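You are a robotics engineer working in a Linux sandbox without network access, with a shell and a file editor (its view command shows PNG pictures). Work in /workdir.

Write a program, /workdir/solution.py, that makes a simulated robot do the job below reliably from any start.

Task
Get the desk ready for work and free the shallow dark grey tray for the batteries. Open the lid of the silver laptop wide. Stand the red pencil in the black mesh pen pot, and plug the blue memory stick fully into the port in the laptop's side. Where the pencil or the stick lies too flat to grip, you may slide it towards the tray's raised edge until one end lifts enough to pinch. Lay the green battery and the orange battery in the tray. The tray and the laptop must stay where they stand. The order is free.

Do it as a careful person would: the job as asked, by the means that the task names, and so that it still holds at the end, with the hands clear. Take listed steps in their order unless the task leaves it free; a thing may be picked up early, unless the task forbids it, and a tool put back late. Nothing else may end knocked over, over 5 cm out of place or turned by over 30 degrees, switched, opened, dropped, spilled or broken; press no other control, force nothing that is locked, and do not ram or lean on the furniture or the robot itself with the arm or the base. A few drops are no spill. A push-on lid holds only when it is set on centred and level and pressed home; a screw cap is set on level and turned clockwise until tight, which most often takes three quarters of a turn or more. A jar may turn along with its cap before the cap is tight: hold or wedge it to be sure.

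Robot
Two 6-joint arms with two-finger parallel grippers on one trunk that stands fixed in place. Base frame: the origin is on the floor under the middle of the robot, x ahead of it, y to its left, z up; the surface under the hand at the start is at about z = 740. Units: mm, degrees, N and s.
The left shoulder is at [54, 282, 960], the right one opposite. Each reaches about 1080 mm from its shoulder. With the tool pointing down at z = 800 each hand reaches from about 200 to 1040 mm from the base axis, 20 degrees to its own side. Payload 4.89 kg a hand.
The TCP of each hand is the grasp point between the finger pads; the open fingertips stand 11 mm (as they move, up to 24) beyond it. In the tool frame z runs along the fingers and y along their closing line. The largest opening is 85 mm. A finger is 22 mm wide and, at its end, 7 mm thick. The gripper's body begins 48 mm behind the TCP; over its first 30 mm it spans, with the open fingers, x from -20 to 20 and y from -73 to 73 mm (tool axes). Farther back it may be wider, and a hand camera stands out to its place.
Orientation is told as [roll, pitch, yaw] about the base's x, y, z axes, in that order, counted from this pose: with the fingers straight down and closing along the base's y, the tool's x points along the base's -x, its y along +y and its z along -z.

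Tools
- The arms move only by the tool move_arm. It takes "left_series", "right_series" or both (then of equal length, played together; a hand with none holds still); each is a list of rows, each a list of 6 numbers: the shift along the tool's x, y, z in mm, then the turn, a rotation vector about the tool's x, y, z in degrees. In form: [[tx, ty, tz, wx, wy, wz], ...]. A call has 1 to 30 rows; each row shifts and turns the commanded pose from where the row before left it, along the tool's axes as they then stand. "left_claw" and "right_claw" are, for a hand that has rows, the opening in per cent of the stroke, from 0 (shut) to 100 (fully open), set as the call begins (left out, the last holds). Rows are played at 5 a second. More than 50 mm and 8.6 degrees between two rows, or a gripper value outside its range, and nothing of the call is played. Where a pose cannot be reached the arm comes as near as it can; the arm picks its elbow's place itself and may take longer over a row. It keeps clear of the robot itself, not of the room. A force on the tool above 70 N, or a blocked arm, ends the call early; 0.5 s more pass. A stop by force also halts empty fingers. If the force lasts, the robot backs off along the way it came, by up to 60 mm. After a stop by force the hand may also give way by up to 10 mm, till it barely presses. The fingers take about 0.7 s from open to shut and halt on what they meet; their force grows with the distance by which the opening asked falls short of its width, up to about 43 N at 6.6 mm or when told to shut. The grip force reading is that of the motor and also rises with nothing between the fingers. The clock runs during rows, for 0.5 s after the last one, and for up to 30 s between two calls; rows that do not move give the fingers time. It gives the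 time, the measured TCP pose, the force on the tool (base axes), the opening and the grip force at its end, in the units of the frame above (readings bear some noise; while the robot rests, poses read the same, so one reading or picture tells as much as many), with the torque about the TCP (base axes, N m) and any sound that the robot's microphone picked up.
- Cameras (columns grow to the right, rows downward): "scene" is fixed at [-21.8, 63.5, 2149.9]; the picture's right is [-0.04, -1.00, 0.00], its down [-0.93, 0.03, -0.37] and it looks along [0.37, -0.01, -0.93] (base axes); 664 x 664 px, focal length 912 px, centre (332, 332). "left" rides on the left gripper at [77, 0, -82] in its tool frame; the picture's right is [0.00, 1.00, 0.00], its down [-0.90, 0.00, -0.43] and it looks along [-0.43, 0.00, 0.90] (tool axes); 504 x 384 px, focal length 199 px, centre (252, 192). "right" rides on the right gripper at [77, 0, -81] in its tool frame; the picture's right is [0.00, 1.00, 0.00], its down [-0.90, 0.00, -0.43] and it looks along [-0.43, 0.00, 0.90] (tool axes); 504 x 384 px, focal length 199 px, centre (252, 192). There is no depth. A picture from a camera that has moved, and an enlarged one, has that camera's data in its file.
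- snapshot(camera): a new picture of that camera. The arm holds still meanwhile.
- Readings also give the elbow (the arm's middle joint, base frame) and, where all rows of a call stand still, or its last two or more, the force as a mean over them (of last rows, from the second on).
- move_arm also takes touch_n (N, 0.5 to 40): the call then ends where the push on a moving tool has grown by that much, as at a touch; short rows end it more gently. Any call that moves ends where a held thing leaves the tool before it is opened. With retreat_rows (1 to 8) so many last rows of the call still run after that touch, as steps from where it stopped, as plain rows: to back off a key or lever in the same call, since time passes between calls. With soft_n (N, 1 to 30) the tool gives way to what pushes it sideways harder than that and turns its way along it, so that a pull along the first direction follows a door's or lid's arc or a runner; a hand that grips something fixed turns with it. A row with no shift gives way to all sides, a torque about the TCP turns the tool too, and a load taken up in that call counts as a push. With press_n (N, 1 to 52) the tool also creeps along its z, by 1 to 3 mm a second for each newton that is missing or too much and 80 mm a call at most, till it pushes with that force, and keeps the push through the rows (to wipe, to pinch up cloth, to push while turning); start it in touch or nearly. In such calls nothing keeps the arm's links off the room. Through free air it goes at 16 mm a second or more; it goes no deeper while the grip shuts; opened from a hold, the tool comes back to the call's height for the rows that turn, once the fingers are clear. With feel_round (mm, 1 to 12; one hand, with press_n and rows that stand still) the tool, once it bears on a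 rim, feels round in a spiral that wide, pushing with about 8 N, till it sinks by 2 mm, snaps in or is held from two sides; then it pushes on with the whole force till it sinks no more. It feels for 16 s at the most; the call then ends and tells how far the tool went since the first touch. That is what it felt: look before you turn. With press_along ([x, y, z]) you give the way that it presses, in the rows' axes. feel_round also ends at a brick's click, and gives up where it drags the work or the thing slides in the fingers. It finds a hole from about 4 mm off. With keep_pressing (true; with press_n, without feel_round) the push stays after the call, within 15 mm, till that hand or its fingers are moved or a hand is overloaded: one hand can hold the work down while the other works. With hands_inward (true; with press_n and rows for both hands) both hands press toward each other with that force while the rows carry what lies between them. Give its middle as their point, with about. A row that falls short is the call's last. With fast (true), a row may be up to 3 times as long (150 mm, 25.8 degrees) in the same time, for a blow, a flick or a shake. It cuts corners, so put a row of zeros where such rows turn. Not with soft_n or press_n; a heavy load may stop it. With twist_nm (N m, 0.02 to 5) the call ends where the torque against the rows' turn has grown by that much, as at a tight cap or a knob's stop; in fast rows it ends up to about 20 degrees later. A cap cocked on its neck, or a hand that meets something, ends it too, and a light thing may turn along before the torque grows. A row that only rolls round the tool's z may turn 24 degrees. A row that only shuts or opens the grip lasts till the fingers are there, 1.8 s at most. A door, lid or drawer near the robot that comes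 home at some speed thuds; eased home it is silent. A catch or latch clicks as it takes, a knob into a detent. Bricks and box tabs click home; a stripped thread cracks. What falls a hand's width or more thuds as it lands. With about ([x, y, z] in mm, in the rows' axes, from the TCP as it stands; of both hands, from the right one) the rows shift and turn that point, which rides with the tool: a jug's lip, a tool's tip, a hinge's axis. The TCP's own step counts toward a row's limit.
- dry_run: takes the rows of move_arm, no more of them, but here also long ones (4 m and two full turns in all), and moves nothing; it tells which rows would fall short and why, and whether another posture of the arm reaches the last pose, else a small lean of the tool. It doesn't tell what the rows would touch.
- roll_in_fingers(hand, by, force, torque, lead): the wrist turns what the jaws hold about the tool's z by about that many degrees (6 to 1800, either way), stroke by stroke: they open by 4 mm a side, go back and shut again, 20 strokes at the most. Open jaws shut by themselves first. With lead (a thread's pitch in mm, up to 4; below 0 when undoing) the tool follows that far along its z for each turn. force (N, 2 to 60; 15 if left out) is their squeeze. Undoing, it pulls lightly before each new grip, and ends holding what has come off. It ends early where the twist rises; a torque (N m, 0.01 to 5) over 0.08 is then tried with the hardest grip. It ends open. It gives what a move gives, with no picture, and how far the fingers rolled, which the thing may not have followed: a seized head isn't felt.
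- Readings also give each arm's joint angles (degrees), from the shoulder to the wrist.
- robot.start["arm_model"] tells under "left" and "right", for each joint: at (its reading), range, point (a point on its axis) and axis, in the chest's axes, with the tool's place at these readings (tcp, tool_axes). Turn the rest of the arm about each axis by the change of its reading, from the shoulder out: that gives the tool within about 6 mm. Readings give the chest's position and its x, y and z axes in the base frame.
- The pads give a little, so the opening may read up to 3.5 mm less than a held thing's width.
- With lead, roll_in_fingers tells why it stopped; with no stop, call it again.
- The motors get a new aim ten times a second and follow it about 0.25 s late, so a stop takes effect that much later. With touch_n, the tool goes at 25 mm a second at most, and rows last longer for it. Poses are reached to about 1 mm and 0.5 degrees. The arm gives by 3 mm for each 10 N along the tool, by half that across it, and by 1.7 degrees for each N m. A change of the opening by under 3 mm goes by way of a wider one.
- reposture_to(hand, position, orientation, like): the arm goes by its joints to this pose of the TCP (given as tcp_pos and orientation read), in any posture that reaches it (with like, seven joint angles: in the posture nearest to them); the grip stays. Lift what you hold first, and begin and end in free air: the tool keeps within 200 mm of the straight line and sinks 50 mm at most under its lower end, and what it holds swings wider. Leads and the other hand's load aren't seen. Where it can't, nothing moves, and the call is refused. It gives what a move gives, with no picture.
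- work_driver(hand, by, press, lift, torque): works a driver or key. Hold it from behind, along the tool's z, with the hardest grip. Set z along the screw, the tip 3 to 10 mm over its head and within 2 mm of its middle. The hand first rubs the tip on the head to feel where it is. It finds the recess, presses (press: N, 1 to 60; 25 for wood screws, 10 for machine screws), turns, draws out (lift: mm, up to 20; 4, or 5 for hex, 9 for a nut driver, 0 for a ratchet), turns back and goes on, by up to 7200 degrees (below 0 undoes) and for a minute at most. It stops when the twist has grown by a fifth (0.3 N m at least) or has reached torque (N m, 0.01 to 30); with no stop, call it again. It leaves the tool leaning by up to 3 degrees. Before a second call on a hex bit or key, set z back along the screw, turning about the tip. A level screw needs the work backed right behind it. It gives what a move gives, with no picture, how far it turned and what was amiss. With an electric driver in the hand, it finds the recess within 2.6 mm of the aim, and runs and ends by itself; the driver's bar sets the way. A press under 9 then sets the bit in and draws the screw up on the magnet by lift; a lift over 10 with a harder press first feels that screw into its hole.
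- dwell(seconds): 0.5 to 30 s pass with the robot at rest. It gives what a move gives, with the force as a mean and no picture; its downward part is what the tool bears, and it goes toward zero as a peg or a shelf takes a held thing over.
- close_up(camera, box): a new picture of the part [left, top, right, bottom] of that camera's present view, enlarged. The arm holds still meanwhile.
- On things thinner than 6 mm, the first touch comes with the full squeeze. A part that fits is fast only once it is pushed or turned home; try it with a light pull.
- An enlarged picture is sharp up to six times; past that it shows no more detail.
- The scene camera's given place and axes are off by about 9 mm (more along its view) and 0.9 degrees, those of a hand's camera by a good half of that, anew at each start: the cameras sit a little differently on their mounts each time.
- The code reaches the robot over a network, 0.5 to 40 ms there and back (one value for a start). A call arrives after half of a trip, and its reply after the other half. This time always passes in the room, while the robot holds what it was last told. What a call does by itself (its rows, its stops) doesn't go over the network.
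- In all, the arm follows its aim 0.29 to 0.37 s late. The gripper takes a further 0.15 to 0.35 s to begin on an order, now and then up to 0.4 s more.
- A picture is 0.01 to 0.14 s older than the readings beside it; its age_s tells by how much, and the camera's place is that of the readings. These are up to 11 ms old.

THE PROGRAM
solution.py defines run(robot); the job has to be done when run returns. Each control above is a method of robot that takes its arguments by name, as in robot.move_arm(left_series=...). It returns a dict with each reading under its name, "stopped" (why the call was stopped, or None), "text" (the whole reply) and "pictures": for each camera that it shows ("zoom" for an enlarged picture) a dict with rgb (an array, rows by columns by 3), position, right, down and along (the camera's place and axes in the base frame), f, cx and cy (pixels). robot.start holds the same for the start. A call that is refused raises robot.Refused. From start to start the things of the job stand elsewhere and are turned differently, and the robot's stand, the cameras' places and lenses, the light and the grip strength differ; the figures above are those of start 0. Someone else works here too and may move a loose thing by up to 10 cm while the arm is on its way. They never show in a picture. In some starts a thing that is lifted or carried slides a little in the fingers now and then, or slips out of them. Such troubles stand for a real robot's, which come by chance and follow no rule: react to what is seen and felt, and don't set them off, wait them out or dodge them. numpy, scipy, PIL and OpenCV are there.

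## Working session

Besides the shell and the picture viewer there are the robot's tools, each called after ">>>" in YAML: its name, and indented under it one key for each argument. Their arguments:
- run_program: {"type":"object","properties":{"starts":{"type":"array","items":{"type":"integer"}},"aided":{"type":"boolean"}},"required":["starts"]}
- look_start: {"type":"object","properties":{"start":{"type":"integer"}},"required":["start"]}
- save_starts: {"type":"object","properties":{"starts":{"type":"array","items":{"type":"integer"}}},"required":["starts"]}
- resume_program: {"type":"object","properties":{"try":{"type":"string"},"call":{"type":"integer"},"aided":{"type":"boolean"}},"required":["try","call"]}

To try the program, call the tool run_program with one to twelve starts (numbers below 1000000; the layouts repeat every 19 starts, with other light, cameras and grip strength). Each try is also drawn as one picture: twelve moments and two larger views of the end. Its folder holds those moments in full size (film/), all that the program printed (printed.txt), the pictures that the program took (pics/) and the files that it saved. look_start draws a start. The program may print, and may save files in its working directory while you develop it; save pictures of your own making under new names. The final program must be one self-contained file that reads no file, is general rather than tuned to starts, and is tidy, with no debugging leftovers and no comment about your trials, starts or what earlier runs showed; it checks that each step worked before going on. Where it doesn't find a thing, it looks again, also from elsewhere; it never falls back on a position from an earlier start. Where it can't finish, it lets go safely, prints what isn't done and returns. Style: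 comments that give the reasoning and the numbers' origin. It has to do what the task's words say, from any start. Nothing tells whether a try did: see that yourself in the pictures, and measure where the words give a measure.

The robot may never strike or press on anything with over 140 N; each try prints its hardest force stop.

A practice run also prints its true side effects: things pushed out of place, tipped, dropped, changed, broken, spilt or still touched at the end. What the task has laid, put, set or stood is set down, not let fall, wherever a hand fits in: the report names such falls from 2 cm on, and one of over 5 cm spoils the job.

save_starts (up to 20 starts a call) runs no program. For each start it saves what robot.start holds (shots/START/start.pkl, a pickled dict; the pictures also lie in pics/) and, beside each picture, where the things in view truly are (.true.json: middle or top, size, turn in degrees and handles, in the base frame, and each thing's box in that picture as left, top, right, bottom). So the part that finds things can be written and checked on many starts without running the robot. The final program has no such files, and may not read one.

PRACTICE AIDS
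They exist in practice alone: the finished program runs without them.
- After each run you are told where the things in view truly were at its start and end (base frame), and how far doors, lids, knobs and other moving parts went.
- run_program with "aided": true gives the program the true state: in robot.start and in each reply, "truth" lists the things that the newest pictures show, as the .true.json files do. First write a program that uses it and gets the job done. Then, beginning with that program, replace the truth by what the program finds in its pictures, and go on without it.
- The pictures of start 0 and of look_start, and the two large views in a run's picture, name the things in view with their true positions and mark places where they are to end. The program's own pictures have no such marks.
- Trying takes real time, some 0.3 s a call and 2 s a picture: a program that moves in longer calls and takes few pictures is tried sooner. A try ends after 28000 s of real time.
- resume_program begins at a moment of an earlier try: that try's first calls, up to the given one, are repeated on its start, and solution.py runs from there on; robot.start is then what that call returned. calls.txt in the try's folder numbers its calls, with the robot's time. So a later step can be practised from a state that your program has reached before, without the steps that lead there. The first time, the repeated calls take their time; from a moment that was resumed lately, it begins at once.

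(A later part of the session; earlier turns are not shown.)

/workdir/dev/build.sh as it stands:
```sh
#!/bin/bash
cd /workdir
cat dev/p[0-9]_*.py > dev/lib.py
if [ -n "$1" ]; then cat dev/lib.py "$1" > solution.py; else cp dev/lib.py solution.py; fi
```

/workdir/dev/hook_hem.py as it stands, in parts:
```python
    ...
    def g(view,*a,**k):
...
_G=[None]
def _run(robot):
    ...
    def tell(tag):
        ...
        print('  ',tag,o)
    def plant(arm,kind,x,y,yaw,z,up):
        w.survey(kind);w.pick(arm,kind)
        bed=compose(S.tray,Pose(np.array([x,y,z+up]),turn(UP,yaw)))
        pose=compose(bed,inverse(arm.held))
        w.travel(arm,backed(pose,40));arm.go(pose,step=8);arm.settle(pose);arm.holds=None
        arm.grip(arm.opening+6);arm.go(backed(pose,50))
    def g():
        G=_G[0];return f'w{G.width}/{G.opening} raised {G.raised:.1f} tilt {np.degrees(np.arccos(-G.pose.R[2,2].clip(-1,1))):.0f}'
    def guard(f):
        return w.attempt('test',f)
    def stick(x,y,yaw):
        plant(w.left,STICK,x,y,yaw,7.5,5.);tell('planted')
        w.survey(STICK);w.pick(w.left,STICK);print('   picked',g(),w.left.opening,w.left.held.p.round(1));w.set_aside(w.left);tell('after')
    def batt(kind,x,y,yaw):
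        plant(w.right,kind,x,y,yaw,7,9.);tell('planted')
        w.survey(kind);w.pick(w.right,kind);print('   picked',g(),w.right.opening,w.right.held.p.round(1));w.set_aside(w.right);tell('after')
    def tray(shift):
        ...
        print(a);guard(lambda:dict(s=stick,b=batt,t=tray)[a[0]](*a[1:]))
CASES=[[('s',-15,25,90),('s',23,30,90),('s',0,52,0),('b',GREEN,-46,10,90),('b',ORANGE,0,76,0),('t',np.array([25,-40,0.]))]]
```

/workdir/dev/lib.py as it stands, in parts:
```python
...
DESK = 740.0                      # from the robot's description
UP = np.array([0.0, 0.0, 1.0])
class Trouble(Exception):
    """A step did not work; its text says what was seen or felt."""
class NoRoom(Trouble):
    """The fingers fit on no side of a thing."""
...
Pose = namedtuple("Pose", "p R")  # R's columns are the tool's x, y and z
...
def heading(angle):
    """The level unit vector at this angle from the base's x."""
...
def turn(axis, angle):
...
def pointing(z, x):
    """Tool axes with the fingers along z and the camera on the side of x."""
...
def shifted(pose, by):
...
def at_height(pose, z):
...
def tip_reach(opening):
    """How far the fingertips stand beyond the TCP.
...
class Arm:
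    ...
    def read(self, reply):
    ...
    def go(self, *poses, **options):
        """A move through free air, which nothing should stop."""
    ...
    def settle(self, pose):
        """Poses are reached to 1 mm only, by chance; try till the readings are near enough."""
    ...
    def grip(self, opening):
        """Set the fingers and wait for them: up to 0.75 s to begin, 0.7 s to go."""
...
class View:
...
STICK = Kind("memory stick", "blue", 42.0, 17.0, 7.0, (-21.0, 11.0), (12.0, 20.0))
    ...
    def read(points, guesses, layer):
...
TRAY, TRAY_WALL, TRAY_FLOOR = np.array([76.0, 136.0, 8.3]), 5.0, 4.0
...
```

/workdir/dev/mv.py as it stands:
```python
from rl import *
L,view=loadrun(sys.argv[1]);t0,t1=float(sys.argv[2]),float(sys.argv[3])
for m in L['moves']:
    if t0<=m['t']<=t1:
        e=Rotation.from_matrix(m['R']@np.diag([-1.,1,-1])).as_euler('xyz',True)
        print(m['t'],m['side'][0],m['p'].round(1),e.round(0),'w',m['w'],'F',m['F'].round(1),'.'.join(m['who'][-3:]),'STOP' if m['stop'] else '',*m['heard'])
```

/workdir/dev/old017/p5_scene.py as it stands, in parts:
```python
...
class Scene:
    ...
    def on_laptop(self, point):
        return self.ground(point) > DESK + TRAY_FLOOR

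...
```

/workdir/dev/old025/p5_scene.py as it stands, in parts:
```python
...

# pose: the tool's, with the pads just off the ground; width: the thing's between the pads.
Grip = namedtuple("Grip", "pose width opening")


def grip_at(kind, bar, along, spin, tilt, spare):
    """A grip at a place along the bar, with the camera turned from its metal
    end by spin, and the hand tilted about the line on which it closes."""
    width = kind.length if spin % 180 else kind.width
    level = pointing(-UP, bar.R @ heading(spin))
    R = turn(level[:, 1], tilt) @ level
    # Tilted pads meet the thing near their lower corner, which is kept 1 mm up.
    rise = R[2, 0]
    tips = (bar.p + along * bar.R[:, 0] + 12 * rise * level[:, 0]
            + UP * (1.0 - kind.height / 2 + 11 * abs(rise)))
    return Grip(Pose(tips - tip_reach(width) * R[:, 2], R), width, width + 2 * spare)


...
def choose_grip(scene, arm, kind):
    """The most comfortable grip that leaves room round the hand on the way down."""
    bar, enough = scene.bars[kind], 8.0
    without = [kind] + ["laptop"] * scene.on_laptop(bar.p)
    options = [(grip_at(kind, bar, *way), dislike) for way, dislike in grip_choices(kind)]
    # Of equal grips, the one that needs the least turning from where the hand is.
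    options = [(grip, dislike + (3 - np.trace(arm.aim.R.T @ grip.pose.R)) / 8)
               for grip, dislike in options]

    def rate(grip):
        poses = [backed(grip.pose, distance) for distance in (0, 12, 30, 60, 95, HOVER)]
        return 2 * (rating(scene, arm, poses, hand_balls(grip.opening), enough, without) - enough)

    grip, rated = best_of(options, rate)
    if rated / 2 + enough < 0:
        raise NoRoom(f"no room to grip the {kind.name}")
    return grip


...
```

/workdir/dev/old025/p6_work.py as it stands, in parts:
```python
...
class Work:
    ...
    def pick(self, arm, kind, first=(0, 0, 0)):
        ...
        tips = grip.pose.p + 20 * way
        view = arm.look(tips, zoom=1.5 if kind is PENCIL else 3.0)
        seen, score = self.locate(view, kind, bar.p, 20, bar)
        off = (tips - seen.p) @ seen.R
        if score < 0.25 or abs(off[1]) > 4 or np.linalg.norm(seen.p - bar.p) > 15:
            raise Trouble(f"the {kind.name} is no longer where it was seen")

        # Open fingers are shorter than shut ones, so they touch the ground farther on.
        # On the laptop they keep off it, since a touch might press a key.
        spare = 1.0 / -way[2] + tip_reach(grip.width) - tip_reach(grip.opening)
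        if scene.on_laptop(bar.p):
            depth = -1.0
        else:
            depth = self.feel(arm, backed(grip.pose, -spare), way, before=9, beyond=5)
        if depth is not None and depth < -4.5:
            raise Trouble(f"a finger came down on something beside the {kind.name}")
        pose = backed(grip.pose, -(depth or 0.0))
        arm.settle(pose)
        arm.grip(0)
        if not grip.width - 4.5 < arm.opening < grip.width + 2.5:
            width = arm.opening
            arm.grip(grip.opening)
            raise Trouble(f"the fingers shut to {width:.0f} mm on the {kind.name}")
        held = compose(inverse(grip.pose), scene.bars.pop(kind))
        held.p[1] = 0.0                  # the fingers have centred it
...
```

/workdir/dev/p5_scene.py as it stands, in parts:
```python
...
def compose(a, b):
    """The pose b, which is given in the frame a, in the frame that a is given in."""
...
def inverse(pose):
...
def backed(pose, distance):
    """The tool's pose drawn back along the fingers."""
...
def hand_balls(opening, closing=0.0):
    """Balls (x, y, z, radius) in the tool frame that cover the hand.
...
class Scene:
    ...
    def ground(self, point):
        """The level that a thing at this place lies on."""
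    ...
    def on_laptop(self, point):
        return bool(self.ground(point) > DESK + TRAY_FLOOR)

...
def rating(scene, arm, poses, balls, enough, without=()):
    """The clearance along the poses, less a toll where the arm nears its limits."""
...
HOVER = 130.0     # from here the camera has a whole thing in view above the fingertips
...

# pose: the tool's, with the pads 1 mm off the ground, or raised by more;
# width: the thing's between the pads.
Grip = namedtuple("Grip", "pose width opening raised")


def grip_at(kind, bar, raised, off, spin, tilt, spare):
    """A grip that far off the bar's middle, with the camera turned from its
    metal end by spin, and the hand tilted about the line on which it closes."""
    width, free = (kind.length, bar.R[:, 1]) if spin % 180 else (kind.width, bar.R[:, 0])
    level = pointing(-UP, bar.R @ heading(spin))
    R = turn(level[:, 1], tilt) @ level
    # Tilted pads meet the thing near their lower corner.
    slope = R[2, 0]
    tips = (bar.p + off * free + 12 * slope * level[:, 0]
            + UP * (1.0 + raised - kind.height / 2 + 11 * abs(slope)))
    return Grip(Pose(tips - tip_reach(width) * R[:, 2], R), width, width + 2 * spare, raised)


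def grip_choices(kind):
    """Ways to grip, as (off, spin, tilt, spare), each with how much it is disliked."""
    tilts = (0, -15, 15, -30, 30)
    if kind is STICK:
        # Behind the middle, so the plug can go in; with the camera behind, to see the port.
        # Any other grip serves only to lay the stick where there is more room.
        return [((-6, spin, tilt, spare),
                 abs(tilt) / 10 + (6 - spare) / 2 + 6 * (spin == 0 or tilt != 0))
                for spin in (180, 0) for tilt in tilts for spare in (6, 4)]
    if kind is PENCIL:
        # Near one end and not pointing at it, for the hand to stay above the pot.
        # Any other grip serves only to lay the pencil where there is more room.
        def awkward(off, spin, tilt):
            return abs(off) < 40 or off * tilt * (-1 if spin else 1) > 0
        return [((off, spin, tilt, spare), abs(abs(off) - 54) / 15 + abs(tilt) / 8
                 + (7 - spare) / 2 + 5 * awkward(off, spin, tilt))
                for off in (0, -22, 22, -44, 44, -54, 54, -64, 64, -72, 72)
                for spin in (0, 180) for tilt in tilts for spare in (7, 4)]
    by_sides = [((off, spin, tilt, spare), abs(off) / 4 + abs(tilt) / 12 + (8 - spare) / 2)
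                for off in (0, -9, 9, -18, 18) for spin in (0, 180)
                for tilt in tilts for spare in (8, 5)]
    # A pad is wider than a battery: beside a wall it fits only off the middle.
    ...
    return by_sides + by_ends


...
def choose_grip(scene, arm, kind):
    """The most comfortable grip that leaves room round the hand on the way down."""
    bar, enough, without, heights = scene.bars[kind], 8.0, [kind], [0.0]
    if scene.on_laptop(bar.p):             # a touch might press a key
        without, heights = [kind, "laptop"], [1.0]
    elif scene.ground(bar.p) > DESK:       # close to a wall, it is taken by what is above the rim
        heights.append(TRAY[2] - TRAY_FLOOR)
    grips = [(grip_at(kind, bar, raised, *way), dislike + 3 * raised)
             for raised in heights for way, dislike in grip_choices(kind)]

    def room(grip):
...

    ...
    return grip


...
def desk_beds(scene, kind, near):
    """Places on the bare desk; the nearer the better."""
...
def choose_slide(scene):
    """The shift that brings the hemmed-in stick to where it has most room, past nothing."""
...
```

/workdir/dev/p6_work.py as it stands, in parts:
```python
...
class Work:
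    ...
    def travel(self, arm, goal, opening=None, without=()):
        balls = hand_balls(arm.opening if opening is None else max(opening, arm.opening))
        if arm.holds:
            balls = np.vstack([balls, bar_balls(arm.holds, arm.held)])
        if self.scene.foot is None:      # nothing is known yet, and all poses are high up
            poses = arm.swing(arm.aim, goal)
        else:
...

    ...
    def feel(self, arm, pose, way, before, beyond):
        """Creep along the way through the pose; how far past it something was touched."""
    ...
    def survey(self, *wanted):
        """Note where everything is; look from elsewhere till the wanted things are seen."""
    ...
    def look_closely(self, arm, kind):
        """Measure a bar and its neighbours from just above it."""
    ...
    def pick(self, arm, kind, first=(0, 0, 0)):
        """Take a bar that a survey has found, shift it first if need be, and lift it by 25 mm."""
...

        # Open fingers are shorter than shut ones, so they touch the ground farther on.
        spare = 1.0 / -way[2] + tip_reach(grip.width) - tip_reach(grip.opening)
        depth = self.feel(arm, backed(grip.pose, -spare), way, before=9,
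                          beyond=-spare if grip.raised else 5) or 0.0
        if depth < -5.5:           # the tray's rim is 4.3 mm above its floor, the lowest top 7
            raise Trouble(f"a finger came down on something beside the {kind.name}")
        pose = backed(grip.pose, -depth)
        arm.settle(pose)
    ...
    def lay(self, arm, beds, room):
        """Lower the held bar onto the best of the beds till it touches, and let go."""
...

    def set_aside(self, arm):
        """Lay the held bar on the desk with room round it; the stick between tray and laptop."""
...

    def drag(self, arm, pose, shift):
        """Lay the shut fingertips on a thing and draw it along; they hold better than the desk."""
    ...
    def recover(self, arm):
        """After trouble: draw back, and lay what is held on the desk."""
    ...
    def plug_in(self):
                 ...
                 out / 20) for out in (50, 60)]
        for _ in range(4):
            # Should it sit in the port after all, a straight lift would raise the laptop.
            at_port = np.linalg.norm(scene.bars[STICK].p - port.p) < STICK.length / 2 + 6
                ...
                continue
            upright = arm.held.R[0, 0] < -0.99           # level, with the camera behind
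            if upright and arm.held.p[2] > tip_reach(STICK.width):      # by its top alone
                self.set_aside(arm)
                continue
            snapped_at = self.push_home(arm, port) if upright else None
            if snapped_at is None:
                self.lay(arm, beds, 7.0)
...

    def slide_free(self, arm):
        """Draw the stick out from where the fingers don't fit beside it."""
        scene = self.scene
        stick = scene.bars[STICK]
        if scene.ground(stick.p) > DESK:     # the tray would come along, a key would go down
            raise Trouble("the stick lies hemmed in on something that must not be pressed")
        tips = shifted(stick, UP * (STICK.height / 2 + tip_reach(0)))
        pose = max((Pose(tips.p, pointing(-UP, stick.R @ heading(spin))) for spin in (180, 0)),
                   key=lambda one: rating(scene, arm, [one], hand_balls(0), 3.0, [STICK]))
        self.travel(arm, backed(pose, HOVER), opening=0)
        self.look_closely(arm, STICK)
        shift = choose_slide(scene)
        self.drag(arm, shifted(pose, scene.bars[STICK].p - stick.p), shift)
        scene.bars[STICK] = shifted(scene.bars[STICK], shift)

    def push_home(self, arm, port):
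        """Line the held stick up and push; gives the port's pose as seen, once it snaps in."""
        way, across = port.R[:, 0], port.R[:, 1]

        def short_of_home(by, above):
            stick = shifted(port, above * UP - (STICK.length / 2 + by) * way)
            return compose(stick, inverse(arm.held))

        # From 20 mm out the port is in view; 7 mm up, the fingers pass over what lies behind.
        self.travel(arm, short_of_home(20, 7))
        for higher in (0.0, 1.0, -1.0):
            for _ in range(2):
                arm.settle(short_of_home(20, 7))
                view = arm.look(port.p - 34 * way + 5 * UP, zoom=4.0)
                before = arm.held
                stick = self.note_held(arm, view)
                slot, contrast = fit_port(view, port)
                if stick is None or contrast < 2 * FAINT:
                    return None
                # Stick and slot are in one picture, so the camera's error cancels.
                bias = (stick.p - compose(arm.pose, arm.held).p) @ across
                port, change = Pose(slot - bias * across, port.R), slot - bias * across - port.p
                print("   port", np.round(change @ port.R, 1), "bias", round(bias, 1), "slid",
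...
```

>>> run_program:
  starts: [7,12]
  aided: true

```text
start 7: the program ran to its end; ended at 574 s after 238 calls; force stops 0; side effects: none; picture: runs/026_start7/film.png
truly, at the start (base frame, mm): laptop lid middle [490.0, 255.0, 805.0], turned to 24.4 degrees (shut 0.0, open 130.0); pencil middle [516.0, -174.0, 744.0], turned 180.0 degrees; pen pot middle [592.0, -308.0, 789.0], turned 18.0 degrees; memory stick middle [440.0, -121.0, 747.0], turned 90.0 degrees; laptop middle [478.0, 254.0, 746.0], turned 8.0 degrees; rechargeable battery middle [335.0, -366.0, 747.0], turned 34.0 degrees; battery tray top [440.0, -100.0, 744.0], turned -90.0 degrees; rechargeable battery middle [416.0, -293.0, 747.0], turned 82.0 degrees; curved monitor middle [765.0, -121.0, 1043.0], turned to 0.0 degrees (shut -3.0, open 14.0); interface output knob middle [775.0, 162.0, 791.0], turned to 170.0 degrees (shut 0.0, open 270.0); interface line knob middle [733.0, 166.0, 760.0], turned to 100.0 degrees (shut 0.0, open 270.0); interface gain knob middle [721.0, 210.0, 760.0], turned to 0.0 degrees (shut 0.0, open 270.0); laptop trackpad middle [412.0, 250.0, 751.0], slid to -0.0 (shut 0.0, open 1.0); audio interface middle [782.0, 200.0, 762.0], turned -76.0 degrees
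truly, at the end (base frame, mm): laptop lid middle [490.0, 255.0, 805.0], turned to 24.4 degrees (shut 0.0, open 130.0); pencil middle [523.0, -204.0, 744.0], turned -164.0 degrees; pen pot middle [592.0, -308.0, 789.0], turned 18.0 degrees; memory stick middle [452.0, -71.0, 747.0], turned -141.0 degrees; laptop middle [478.0, 254.0, 746.0], turned 8.0 degrees; rechargeable battery middle [510.0, -61.0, 747.0], turned 4.0 degrees; battery tray top [441.0, -100.0, 744.0], turned -88.0 degrees; rechargeable battery middle [533.0, -1.0, 747.0], turned -136.0 degrees; curved monitor middle [765.0, -121.0, 1043.0], turned to 0.0 degrees (shut -3.0, open 14.0)
truly, parts that move: laptop lid turns from 0 (shut) to 130 (open) degrees: 24.4 at the start, 24.4 to 24.4 on the way, 24.4 at the end; curved monitor turns from -3 (shut) to 14 (open) degrees: 0 at the start, 0 to 0 on the way, 0 at the end; interface output knob turns from 0 (shut) to 270 (open) degrees: 170 at the start, 170 to 170 on the way, 170 at the end; interface line knob turns from 0 (shut) to 270 (open) degrees: 100 at the start, 100 to 100 on the way, 100 at the end; interface gain knob turns from 0 (shut) to 270 (open) degrees: 0 at the start, 0 to 0 on the way, 0 at the end; laptop trackpad slides from 0 (shut) to 1 (open) mm: -0 at the start, -0 to -0 on the way, -0 at the end; left mouse button slides from 0 (shut) to 1 (open) mm: -0 at the start, -0 to -0 on the way, -0 at the end; right mouse button slides from 0 (shut) to 1 (open) mm: -0 at the start, -0 to -0 on the way, -0 at the end
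('s', -15, 25, 90)
Trying to test: the memory stick is no longer where it was seen.
('s', 23, 30, 90)
   planted [('memory ', [23.0, 28.0, 7.0], -159.0), ('recharg', [-105.0, -266.0, 7.0], 34.0), ('battery', [-0.0, -1.0, 4.0], -90.0), ('recharg', [-24.0, -193.0, 7.0], 82.0)]
Trying to test: the fingers shut to 0 mm on the memory stick.
('s', 0, 52, 0)
Trying to test: the fingers shut to 0 mm on the memory stick.
('b', Kind(name='green battery', colour='green', length=50.0, width=14.0, height=14.0, paint=(-25.0, 17.5), metal=(18.0, 24.0)), -46, 10, 90)
   planted [('memory ', [-19.0, 29.0, 7.0], -142.0), ('recharg', [-77.0, 8.0, 7.0], 2.0), ('battery', [-30.0, -0.0, 4.0], -89.0), ('recharg', [-24.0, -193.0, 7.0], 82.0)]
   picked w50.0/64.0 raised 0.0 tilt 30 50.2 [-11.    0.   13.9]
   after [('memory ', [-19.0, 29.0, 7.0], -109.0), ('recharg', [53.0, 38.0, 7.0], 179.0), ('battery', [-30.0, -0.0, 4.0], -89.0), ('recharg', [-24.0, -193.0, 7.0], 82.0)]
('b', Kind(name='orange battery', colour='orange', length=50.0, width=14.0, height=14.0, paint=(-25.0, 17.5), metal=(18.0, 24.0)), 0, 76, 0)
   planted [('memory ', [-20.0, 29.0, 7.0], -142.0), ('recharg', [53.0, 38.0, 7.0], 179.0), ('battery', [-31.0, -0.0, 4.0], -89.0), ('recharg', [-29.0, 78.0, 7.0], -90.0)]
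   picked w50.0/64.0 raised 0.0 tilt 30 50.3 [-11.    0.   13.7]
   after [('memory ', [-20.0, 29.0, 7.0], -142.0), ('recharg', [53.0, 38.0, 7.0], 179.0), ('battery', [-31.0, -0.0, 4.0], -89.0), ('recharg', [93.0, 99.0, 7.0], -136.0)]
('t', array([ 25., -40.,   0.]))
   pushed [('memory ', [36.0, -10.0, 7.0], -142.0), ('recharg', [70.0, 39.0, 7.0], 4.0), ('battery', [25.0, -39.0, 4.0], -89.0), ('recharg', [93.0, 99.0, 7.0], -136.0)]
   back [('memory ', [12.0, 29.0, 7.0], -141.0), ('recharg', [70.0, 39.0, 7.0], 4.0), ('battery', [1.0, -0.0, 4.0], -88.0), ('recharg', [93.0, 99.0, 7.0], -136.0)]
time 569.0

start 12: the program ran to its end; ended at 692 s after 293 calls; force stops 0; side effects: none; picture: runs/026_start12/film.png
truly, at the start (base frame, mm): laptop lid middle [490.0, 305.0, 805.0], turned to 24.4 degrees (shut 0.0, open 130.0); pencil middle [490.0, 38.0, 744.0], turned 139.0 degrees; pen pot middle [578.0, -129.0, 789.0], turned 33.0 degrees; memory stick middle [440.0, -71.0, 747.0], turned 90.0 degrees; laptop middle [478.0, 304.0, 746.0], turned 8.0 degrees; rechargeable battery middle [493.0, -333.0, 747.0], turned 84.0 degrees; battery tray top [440.0, -50.0, 744.0], turned -90.0 degrees; rechargeable battery middle [327.0, -168.0, 747.0], turned -102.0 degrees; curved monitor middle [765.0, -70.0, 1043.0], turned to 0.0 degrees (shut -3.0, open 14.0); monitor stand middle [783.0, -68.0, 925.0], turned -89.0 degrees; battery tray middle [440.0, -50.0, 744.0], turned -90.0 degrees
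truly, at the end (base frame, mm): laptop lid middle [490.0, 305.0, 805.0], turned to 24.4 degrees (shut 0.0, open 130.0); pencil middle [490.0, 38.0, 744.0], turned 139.0 degrees; pen pot middle [578.0, -129.0, 789.0], turned 33.0 degrees; memory stick middle [439.0, 5.0, 747.0], turned -89.0 degrees; laptop middle [478.0, 304.0, 746.0], turned 8.0 degrees; rechargeable battery middle [436.0, -167.0, 747.0], turned -90.0 degrees; battery tray top [440.0, -49.0, 744.0], turned -90.0 degrees; rechargeable battery middle [517.0, -89.0, 747.0], turned 159.0 degrees; curved monitor middle [765.0, -70.0, 1043.0], turned to 0.0 degrees (shut -3.0, open 14.0)
truly, parts that move: laptop lid turns from 0 (shut) to 130 (open) degrees: 24.4 at the start, 24.4 to 24.4 on the way, 24.4 at the end; curved monitor turns from -3 (shut) to 14 (open) degrees: 0 at the start, 0 to 0 on the way, 0 at the end; laptop trackpad slides from 0 (shut) to 1 (open) mm: -0 at the start, -0 to -0 on the way, -0 at the end; interface line knob turns from 0 (shut) to 270 (open) degrees: 100 at the start, 100 to 100 on the way, 100 at the end; interface gain knob turns from 0 (shut) to 270 (open) degrees: 0 at the start, 0 to 0 on the way, 0 at the end; interface output knob turns from 0 (shut) to 270 (open) degrees: 170 at the start, 170 to 170 on the way, 170 at the end; left mouse button slides from 0 (shut) to 1 (open) mm: -0 at the start, -0 to -0 on the way, -0 at the end; right mouse button slides from 0 (shut) to 1 (open) mm: -0 at the start, -0 to -0 on the way, -0 at the end
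('s', -15, 25, 90)
   planted [('memory ', [-14.0, 24.0, 7.0], -27.0), ('recharg', [54.0, -283.0, 7.0], 84.0), ('battery', [1.0, -0.0, 4.0], -90.0), ('recharg', [-112.0, -118.0, 7.0], -102.0)]
Trying to test: the fingers shut to 0 mm on the memory stick.
('s', 23, 30, 90)
   planted [('memory ', [6.0, 29.0, 7.0], -110.0), ('recharg', [54.0, -283.0, 7.0], 84.0), ('battery', [-9.0, -0.0, 4.0], -90.0), ('recharg', [-112.0, -118.0, 7.0], -102.0)]
Trying to test: the fingers shut to 0 mm on the memory stick.
('s', 0, 52, 0)
   planted [('memory ', [-27.0, 52.0, 7.0], -90.0), ('recharg', [54.0, -283.0, 7.0], 84.0), ('battery', [-26.0, -1.0, 4.0], -90.0), ('recharg', [-112.0, -118.0, 7.0], -102.0)]
Trying to test: the fingers shut to 0 mm on the memory stick.
('b', Kind(name='green battery', colour='green', length=50.0, width=14.0, height=14.0, paint=(-25.0, 17.5), metal=(18.0, 24.0)), -46, 10, 90)
   planted [('memory ', [-25.0, 77.0, 7.0], -88.0), ('recharg', [-72.0, 30.0, 7.0], 2.0), ('battery', [-25.0, 21.0, 4.0], -90.0), ('recharg', [-112.0, -118.0, 7.0], -102.0)]
   picked w50.0/64.0 raised 0.0 tilt 30 50.7 [-11.    0.   14.2]
   after [('memory ', [-25.0, 77.0, 7.0], -88.0), ('recharg', [-4.0, -91.0, 7.0], 88.0), ('battery', [-25.0, 21.0, 4.0], -90.0), ('recharg', [-112.0, -118.0, 7.0], -102.0)]
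('b', Kind(name='orange battery', colour='orange', length=50.0, width=14.0, height=14.0, paint=(-25.0, 17.5), metal=(18.0, 24.0)), 0, 76, 0)
   planted [('memory ', [-25.0, 74.0, 7.0], -88.0), ('recharg', [-4.0, -91.0, 7.0], 88.0), ('battery', [-25.0, 19.0, 4.0], -90.0), ('recharg', [-24.0, 94.0, 7.0], -90.0)]
   picked w50.0/64.0 raised 0.0 tilt 30 50.5 [-11.    0.   13.7]
   after [('memory ', [-25.0, 72.0, 7.0], -87.0), ('recharg', [-4.0, -91.0, 7.0], 88.0), ('battery', [-25.0, 18.0, 4.0], -90.0), ('recharg', [66.0, -35.0, 7.0], 134.0)]
('t', array([ 25., -40.,   0.]))
   pushed [('memory ', [25.0, 16.0, 7.0], -89.0), ('recharg', [-3.0, -117.0, 7.0], -90.0), ('battery', [26.0, -39.0, 4.0], -90.0), ('recharg', [78.0, -39.0, 7.0], 159.0)]
   back [('memory ', [-0.0, 55.0, 7.0], -89.0), ('recharg', [-3.0, -117.0, 7.0], -90.0), ('battery', [1.0, 1.0, 4.0], -90.0), ('recharg', [78.0, -39.0, 7.0], 159.0)]
time 686.1
```

```bash
cd /workdir/dev && python rl.py 026_start12 | cut -c1-300 | sed -n '6,24p'; python mv.py 026_start12 150 345 | grep -v travel
```

```text
[16] t82 get_bearings.note_tray:  tray [439.2 -49.9] 0.3 q0.93;  foot [665.8 -80.1] 0.7 q0.41;
[17] t85 survey.note_tray:  tray [440.  -49.1] 0.3 q0.93;  pot [ 579.4 -127.9] 0.0 q0.72;  green  [ 492.2 -332.7  747. ] 175 q0.82;  orange [ 325.1 -165.6  747. ] -17 q0.63;  pencil [490.5  38.6 743.8] -41 q0.86;  memory [440.3 -70.8 743.5] 88 q0.84;
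[18] t101 look_closely.note_tray:  tray [440.1 -50.5] 1.0 q0.88;  green  [ 297.4 -228.9  747. ] 0 q0.00;  orange [ 336.8 -168.8  747. ] -21 q0.46;  pencil [491.3  38.6 743.8] -41 q0.56;  memory [439.7 -69.8 743.5] 90 q0.89;  memory [440.  -69.5 743.5] 90 q0.90;
[19] t106 pick.locate:  memory [439.7 -69.  743.5] 91 q0.80;
[20] t137 survey.note_tray:  tray [440.2 -49.6] 0.1 q0.94;  pot [ 578.8 -128.3] 0.0 q0.73;  green  [ 492.1 -332.6  747. ] 175 q0.79;  orange [ 325.1 -165.7  747. ] -17 q0.63;  pencil [490.5  38.4 743.8] -41 q0.85;  memory [424.5 -25.3 743.5] 91 q0.83;
[21] t144 survey.note_tray:  tray [440.2 -49.7] 0.1 q0.94;  pot [ 578.5 -126.8] 0.0 q0.73;  green  [ 492.2 -332.7  747. ] 176 q0.80;  orange [ 324.9 -165.7  747. ] -17 q0.63;  pencil [490.4  38.5 743.8] -41 q0.85;  memory [424.7 -24.7 743.5] 89 q0.83;
[22] t160 look_closely.note_tray:  tray [440.5 -50.2] -0.2 q0.97;  green  [ 282.5 -180.   747. ] 0 q0.00;  orange [487.9  35.9 747. ] 138 q0.12;  pencil [491.1  38.8 743.8] -41 q0.74;  memory [424.9 -23.8 743.5] 92 q0.88;  memory [425.3 -24.1 743.5] 90 q0.90;
[23] t165 pick.locate:  memory [425.  -23.9 743.5] 92 q0.79;
[24] t188 survey.note_tray:  tray [423.3 -49.5] 0.2 q0.91;  pot [ 579.1 -127.3] 0.0 q0.74;  green  [ 492.2 -333.   747. ] 176 q0.82;  orange [ 325.1 -166.1  747. ] -18 q0.62;  pencil [490.6  38.6 743.8] -41 q0.85;  memory [404.8 -24.8 743.5] 88 q0.81;
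[25] t206 look_closely.note_tray:  tray [424.  -50.3] -0.1 q0.98;  green  [ 259.3 -182.5  747. ] 0 q0.00;  orange [471.9  37.4 747. ] 138 q0.11;  pencil [490.9  39.3 743.8] -40 q0.70;  memory [404.8 -24.4 743.5] 90 q0.89;  memory [405.1 -24.4 743.5] 91 q0.90;
[26] t210 pick.locate:  memory [405.  -24.4 743.5] 91 q0.78;
[27] t243 survey.note_tray:  tray [429.1 -49.6] 0.4 q0.93;  pot [ 580.5 -129.2] 0.0 q0.76;  green  [ 492.4 -333.   747. ] 175 q0.79;  orange [ 325.1 -165.8  747. ] -16 q0.63;  pencil [490.5  38.8 743.8] -41 q0.85;  memory [445.7 -19.6 743.5] 89 q0.85;
[28] t250 survey.note_tray:  tray [429.  -49.5] 0.4 q0.93;  pot [ 580.4 -129.1] 0.0 q0.76;  green  [ 492.2 -332.9  747. ] 175 q0.82;  orange [ 325.1 -165.6  747. ] -17 q0.62;  pencil [490.6  38.7 743.8] -41 q0.85;  memory [445.6 -19.6 743.5] 91 q0.85;
[29] t267 look_closely.note_tray:  tray [430.  -50.5] 0.0 q0.96;  green  [ 301.5 -176.   747. ] 0 q0.00;  orange [448.   70.7 747. ] -40 q0.09;  pencil [492.1  38.5 743.8] -41 q0.77;  memory [445.7 -19.  743.5] 92 q0.89;  memory [445.5 -19.2 743.5] 91 q0.90;
[30] t272 pick.locate:  memory [445.4 -18.9 743.5] 91 q0.80;
[31] t296 survey.note_tray:  tray [413.3 -50.9] 0.3 q0.93;  pot [ 579.5 -128. ] 0.0 q0.74;  green  [ 492.2 -332.9  747. ] 175 q0.81;  orange [ 325.  -166.1  747. ] -14 q0.63;  pencil [491.3  38.1 743.8] -41 q0.85;  memory [424.8 -20.5 743.5] 93 q0.84;
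[32] t313 look_closely.note_tray:  tray [413.3 -49.6] 0.7 q0.90;  green  [ 282.2 -174.   747. ] 0 q0.00;  orange [479.   43.6 747. ] 140 q0.06;  pencil [491.3  38.8 743.8] -41 q0.74;  memory [424.5 -18.8 743.5] 92 q0.90;  memory [424.5 -19.1 743.5] 92 q0.90;
[33] t317 pick.locate:  memory [424.4 -19.5 743.5] 92 q0.79;
[34] t347 survey.note_tray:  tray [413.1 -50.2] 0.3 q0.88;  pot [ 580.1 -128.4] 0.0 q0.75;  green  [ 492.2 -332.9  747. ] 175 q0.82;  orange [ 325.1 -165.7  747. ] -17 q0.63;  pencil [491.2  38.4 743.8] -41 q0.85;  memory [411.7   5.5 743.5] 7 q0.69;
164.6 l [427.1 -30.1 801.9] [ 0. -0. 90.] w 28.6 F [-0.3 -0.1  0.4] stick.pick.go 
165.9 l [426.5 -29.6 781.1] [ 0. -0. 90.] w 28.6 F [0.1 0.1 0.4] pick.feel.go 
168.0 l [426.  -30.7 772.3] [ 0. -0. 90.] w 28.6 F [ 0.4 -0.6 -0.7] stick.pick.feel 
169.3 l [425.9 -30.7 772.3] [ 0. -0. 90.] w 28.6 F [0.1 0.7 0.2] pick.settle.go 
170.6 l [425.6 -31.6 773.3] [ 0. -0. 90.] w 28.6 F [-0.3  0.7  0.2] pick.settle.go 
172.9 l [426.2 -32.3 774.7] [ 0. -0. 90.] w 0.0 F [-0.2  0.3  3.9] stick.pick.grip 
175.6 l [426.2 -32.3 774.9] [ 0. -0. 90.] w 28.7 F [-0.5  1.   0. ] stick.pick.grip 
176.7 l [425.3 -31.3 812.7] [ 0. -0. 90.] w 28.7 F [ 0.1 -0.6  0.7] attempt.recover.go 
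210.4 l [404.5 -33.3 803.1] [ 0.  0. 91.] w 29.2 F [0.  0.4 0.5] plant.pick.go 
211.7 l [404.7 -33.4 781.2] [ 0.  0. 91.] w 29.2 F [-0.2  0.7  0.1] pick.feel.go 
213.8 l [405.  -32.6 773.1] [ 0.  0. 91.] w 29.2 F [ 0.3  0.1 -0.5] plant.pick.feel 
215.1 l [405.  -32.6 773.2] [ 0.  0. 91.] w 29.2 F [ 0.4 -0.4 -1. ] pick.settle.go 
216.4 l [405.8 -31.7 773.2] [ 0.  0. 91.] w 29.2 F [ 0.3 -0.1  0.4] pick.settle.go 
217.7 l [404.5 -32.  772.6] [-0.  0. 91.] w 29.2 F [ 0.   0.5 -0.4] pick.settle.go 
220.0 l [404.6 -32.  773.2] [-1.  0. 91.] w 16.6 F [0.1 0.2 1.6] plant.pick.grip 
221.5 l [404.7 -31.4 797.5] [-0.  0. 91.] w 16.6 F [ 0.   0.4 -0.4] plant.pick.go 
225.5 l [447.4 -25.7 777.9] [-0.  0. 90.] w 16.6 F [-0.6  0.1 -0.2] stick.plant.go 
226.8 l [447.4 -25.8 777.9] [-0.  0. 90.] w 16.6 F [-0.4  0.6  0.3] plant.settle.go 
228.1 l [446.5 -26.8 777.8] [-0.  0. 90.] w 16.6 F [ 0.5 -0.3  0.1] plant.settle.go 
230.4 l [446.5 -26.8 777.8] [-0.  0. 90.] w 22.4 F [-0.3 -0.3  0.1] stick.plant.grip 
231.7 l [445.6 -26.8 829.2] [-0.  0. 90.] w 22.4 F [-0.6 -0.1  0.3] stick.plant.go 
272.1 l [443.5 -28.1 801.6] [-0.  0. 91.] w 28.9 F [-0.2  0.  -0.2] stick.pick.go 
273.5 l [444.4 -27.8 779.9] [-0.  0. 91.] w 28.9 F [-0.1 -0.7 -0.2] pick.feel.go 
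275.6 l [443.6 -27.5 772.5] [-0.  0. 91.] w 28.9 F [0.2 0.3 0.3] stick.pick.feel 
276.9 l [443.6 -27.4 772.6] [-0.  0. 91.] w 28.9 F [ 0.   0.1 -0.1] pick.settle.go 
278.2 l [445.8 -26.4 773.7] [-0.  0. 90.] w 28.9 F [-0.2  0.7 -0.3] pick.settle.go 
280.5 l [445.8 -26.6 774.6] [-0.  0. 90.] w 0.1 F [-0.3 -0.1  3.1] stick.pick.grip 
283.0 l [445.9 -26.7 774.3] [ 0.  0. 90.] w 28.9 F [ 0.4 -0.5  3.3] stick.pick.grip 
284.1 l [445.3 -27.3 811.7] [-0.  0. 90.] w 28.9 F [-0.1 -0.3 -0.6] attempt.recover.go 
317.4 l [425.5 -25.4 799.8] [ 0.  0. 92.] w 25.0 F [-0.7  0.   0. ] plant.pick.go 
318.8 l [425.1 -26.2 776.8] [ 0.  0. 92.] w 25.0 F [1.1 0.  0. ] pick.feel.go 
321.4 l [425.6 -25.7 767.8] [ 0.  0. 92.] w 25.0 F [ 0.2 -0.4  0. ] plant.pick.feel STOP
322.7 l [424.8 -26.5 769. ] [-0. -0. 92.] w 25.0 F [-0.1  0.8  0.6] pick.settle.go 
324.8 l [424.8 -26.5 769.1] [-0.  0. 92.] w 17.4 F [ 0.1 -0.3  0.2] plant.pick.grip 
326.2 l [424.5 -26.3 794.1] [-0. -0. 92.] w 17.4 F [ 0.5  1.  -0.4] plant.pick.go 
332.5 l [406.7   2.1 774.1] [-0. -0.  1.] w 17.4 F [0.5 0.2 0.2] stick.plant.go 
333.8 l [406.7   2.1 774. ] [ 0. -0.  1.] w 17.4 F [ 0.1  0.5 -1.2] plant.settle.go 
335.7 l [406.7   2.1 774.1] [ 0. -0.  1.] w 22.9 F [ 0.8 -0.7 -0.4] stick.plant.grip 
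337.0 l [405.1   1.9 824.1] [ 0. -0.  0.] w 22.9 F [-0.3 -0.2 -0.4] stick.plant.go 
```

```bash
cd /workdir/dev && python - <<'E'
s=open('p5_scene.py').read()
def rep(a,b):
    global s
    assert s.count(a)==1,(s.count(a),a)
    s=s.replace(a,b)
rep('''# pose: the tool's, with the pads 1 mm off the ground, or raised by more;
# width: the thing's between the pads.
Grip = namedtuple("Grip", "pose width opening raised")


def grip_at(kind, bar, raised, off, spin, tilt, spare):''','''# pose: the tool's, with the pads just off the ground; width: the thing's between the pads.
Grip = namedtuple("Grip", "pose width opening")


def grip_at(kind, bar, off, spin, tilt, spare):''')
rep('''near their lower corner.
''','''near their lower corner, which is kept 1 mm up.
''')
rep('(1.0 + raised - kind','(1.0 - kind')
rep('width + 2 * spare, raised)','width + 2 * spare)')
rep('''        return [((-6, spin, tilt, spare),
                 abs(tilt) / 10 + (6 - spare) / 2 + 6 * (spin == 0 or tilt != 0))
                for spin in (180, 0) for tilt in tilts for spare in (6, 4)]
''','''        return [((off, spin, tilt, spare), abs(tilt) / 10 + (6 - spare) / 2
                 + 6 * ((off, spin, tilt) != (-6, 180, 0)))
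                for off in (-6, 8) for spin in (180, 0) for tilt in tilts for spare in (6, 4)]
''')
rep('''    bar, enough, without, heights = scene.bars[kind], 8.0, [kind], [0.0]
    if scene.on_laptop(bar.p):             # a touch might press a key
        without, heights = [kind, "laptop"], [1.0]
    elif scene.ground(bar.p) > DESK:       # close to a wall, it is taken by what is above the rim
        heights.append(TRAY[2] - TRAY_FLOOR)
    grips = [(grip_at(kind, bar, raised, *way), dislike + 3 * raised)
             for raised in heights for way, dislike in grip_choices(kind)]
''','''    bar, enough = scene.bars[kind], 8.0
    without = [kind, "laptop"] if scene.on_laptop(bar.p) else [kind]
    grips = [(grip_at(kind, bar, *way), dislike) for way, dislike in grip_choices(kind)]
''')
rep("return bool(self.ground(point) > DESK + TRAY_FLOOR)","return self.ground(point) > DESK + TRAY_FLOOR")
open('p5_scene.py','w').write(s)

s=open('p6_work.py').read()
rep('''        spare = 1.0 / -way[2] + tip_reach(grip.width) - tip_reach(grip.opening)
        depth = self.feel(arm, backed(grip.pose, -spare), way, before=9,
                          beyond=-spare if grip.raised else 5) or 0.0
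        if depth < -5.5:           # the tray's rim is 4.3 mm above its floor, the lowest top 7
            raise Trouble(f"a finger came down on something beside the {kind.name}")
''','''        # On the laptop they keep off it, since a touch might press a key.
        spare = 1.0 / -way[2] + tip_reach(grip.width) - tip_reach(grip.opening)
        if scene.on_laptop(bar.p):
            depth = -1.0
        else:
            depth = self.feel(arm, backed(grip.pose, -spare), way, before=9, beyond=5) or 0.0
        if depth < (-2.5 if kind is STICK else -4.5):     # higher up, the pads would ride over it
            raise NoRoom(f"a finger came down on something beside the {kind.name}")
''')
rep('''            upright = arm.held.R[0, 0] < -0.99           # level, with the camera behind
            if upright and arm.held.p[2] > tip_reach(STICK.width):      # by its top alone
                self.set_aside(arm)
                continue
            snapped_at = self.push_home(arm, port) if upright else None
''','''            from_behind = arm.held.R[0, 0] < -0.99 and arm.held.p[0] < 0
            snapped_at = self.push_home(arm, port) if from_behind else None
''')
rep('''        for _ in range(4):
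            # Should it sit''','''        for _ in range(5):
            # Should it sit''')
a=s.index('    def slide_free');b=s.index('    def push_home')
s=s[:a]+'''    def slide_free(self, arm):
        """Bring the stick out from where the fingers don't fit beside it."""
        scene = self.scene
        stick = scene.bars[STICK]
        if scene.on_laptop(stick.p):
            raise Trouble("the stick lies hemmed in on the laptop, which must not be pressed")
        on_top = UP * (STICK.height / 2 + tip_reach(0))
        pose = max((Pose(stick.p + on_top, pointing(-UP, stick.R @ heading(spin)))
                    for spin in (180, 0)),
                   key=lambda one: rating(scene, arm, [one], hand_balls(0), 3.0, [STICK]))
        self.travel(arm, backed(pose, HOVER), opening=0)
        self.look_closely(arm, STICK)
        stick = scene.bars[STICK]
        if scene.ground(stick.p) == DESK:
            shift = choose_slide(scene)
            self.drag(arm, Pose(stick.p + on_top, pose.R), shift)
        else:
            shift = stick.R[:, 1] * np.copysign(8, (scene.tray.p - stick.p) @ stick.R[:, 1])
            self.rake(arm, Pose(stick.p + shift, pose.R))
        scene.bars[STICK] = shifted(stick, shift)

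    def rake(self, arm, goal):
        """Push the stick off the tray's wall; pressing on it would take the tray along.

        It stands 2.7 mm above the rim: too little to grip, but enough to push on.
        Moves err by a millimetre, so the arm stands still and the closing fingers push.
        """
        loose = STICK.width + 3
        pose = at_height(goal, DESK + TRAY[2] + tip_reach(loose))
        arm.go(backed(pose, 30), opening=loose + 24)
        if self.feel(arm, pose, -UP, before=9, beyond=-1) is not None:
            raise Trouble("a finger came down on something beside the stick")
        arm.settle(pose)
        arm.grip(loose)
        arm.go(backed(pose, 30))

'''+s[b:]
rep('''        if arm.holds:
            self.set_aside(arm)
''','''        if arm.holds:
            near = arm.pose.p if arm.holds is not STICK else self.scene.origin.p + [0, 120, 0]
            self.lay(arm, desk_beds(self.scene, arm.holds, np.array([*near[:2], DESK])), 45.0)
''')
a=s.index('    def set_aside');b=s.index('    def drag')
s=s[:a]+s[b:]
open('p6_work.py','w').write(s)
E
python - <<'E'
s=open('/workdir/dev/hook_hem.py').read()
a=s.index("    def g():");b=s.index("    def guard")
s=s[:a]+'''    def g():
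        G=_G[0];return f'w{G.width}/{G.opening} tilt {np.degrees(np.arccos(-G.pose.R[2,2].clip(-1,1))):.0f}'
'''+s[b:]
a=s.index("    def plant");b=s.index("    def g():")
s=s[:a]+'''    def fetch(arm,kind):
        for _ in range(6):
            try:w.pick(arm,kind);print('   picked',g(),arm.opening,arm.held.p.round(1));return
            except NoRoom as e:print('   ',e);w.slide_free(arm)
            except Trouble as e:print('   ',e);w.recover(arm);w.survey(kind)
        raise Trouble('gave up')
    def plant(arm,kind,x,y,yaw,z,up):
        if not arm.holds:w.survey(kind);fetch(arm,kind)
        bed=compose(S.tray,Pose(np.array([x,y,z+up]),turn(UP,yaw)))
        pose=compose(bed,inverse(arm.held))
        w.travel(arm,backed(pose,40));arm.go(pose,step=8);arm.settle(pose);arm.holds=None
        arm.grip(arm.opening+6);arm.go(backed(pose,50))
'''+s[b:]
a=s.index("    def stick(");b=s.index("    def batt")
s=s[:a]+'''    def stick(x,y,yaw):
        plant(w.left,STICK,x,y,yaw,7.5,4.5);tell('planted');fetch(w.left,STICK)
'''+s[b:]
s=s[:s.index("CASES=[[")]+"CASES=[[('s',-15,25,90),('s',24,33,90),('s',-21,-30,80),('s',0,53,0),('s',12,42,-135),('s',-24,0,90),('s',0,0,90)]]\n"
open('/workdir/dev/hook_hem.py','w').write(s)
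E
./build.sh dev/hook_hem.py
```

```text
(no output)
```

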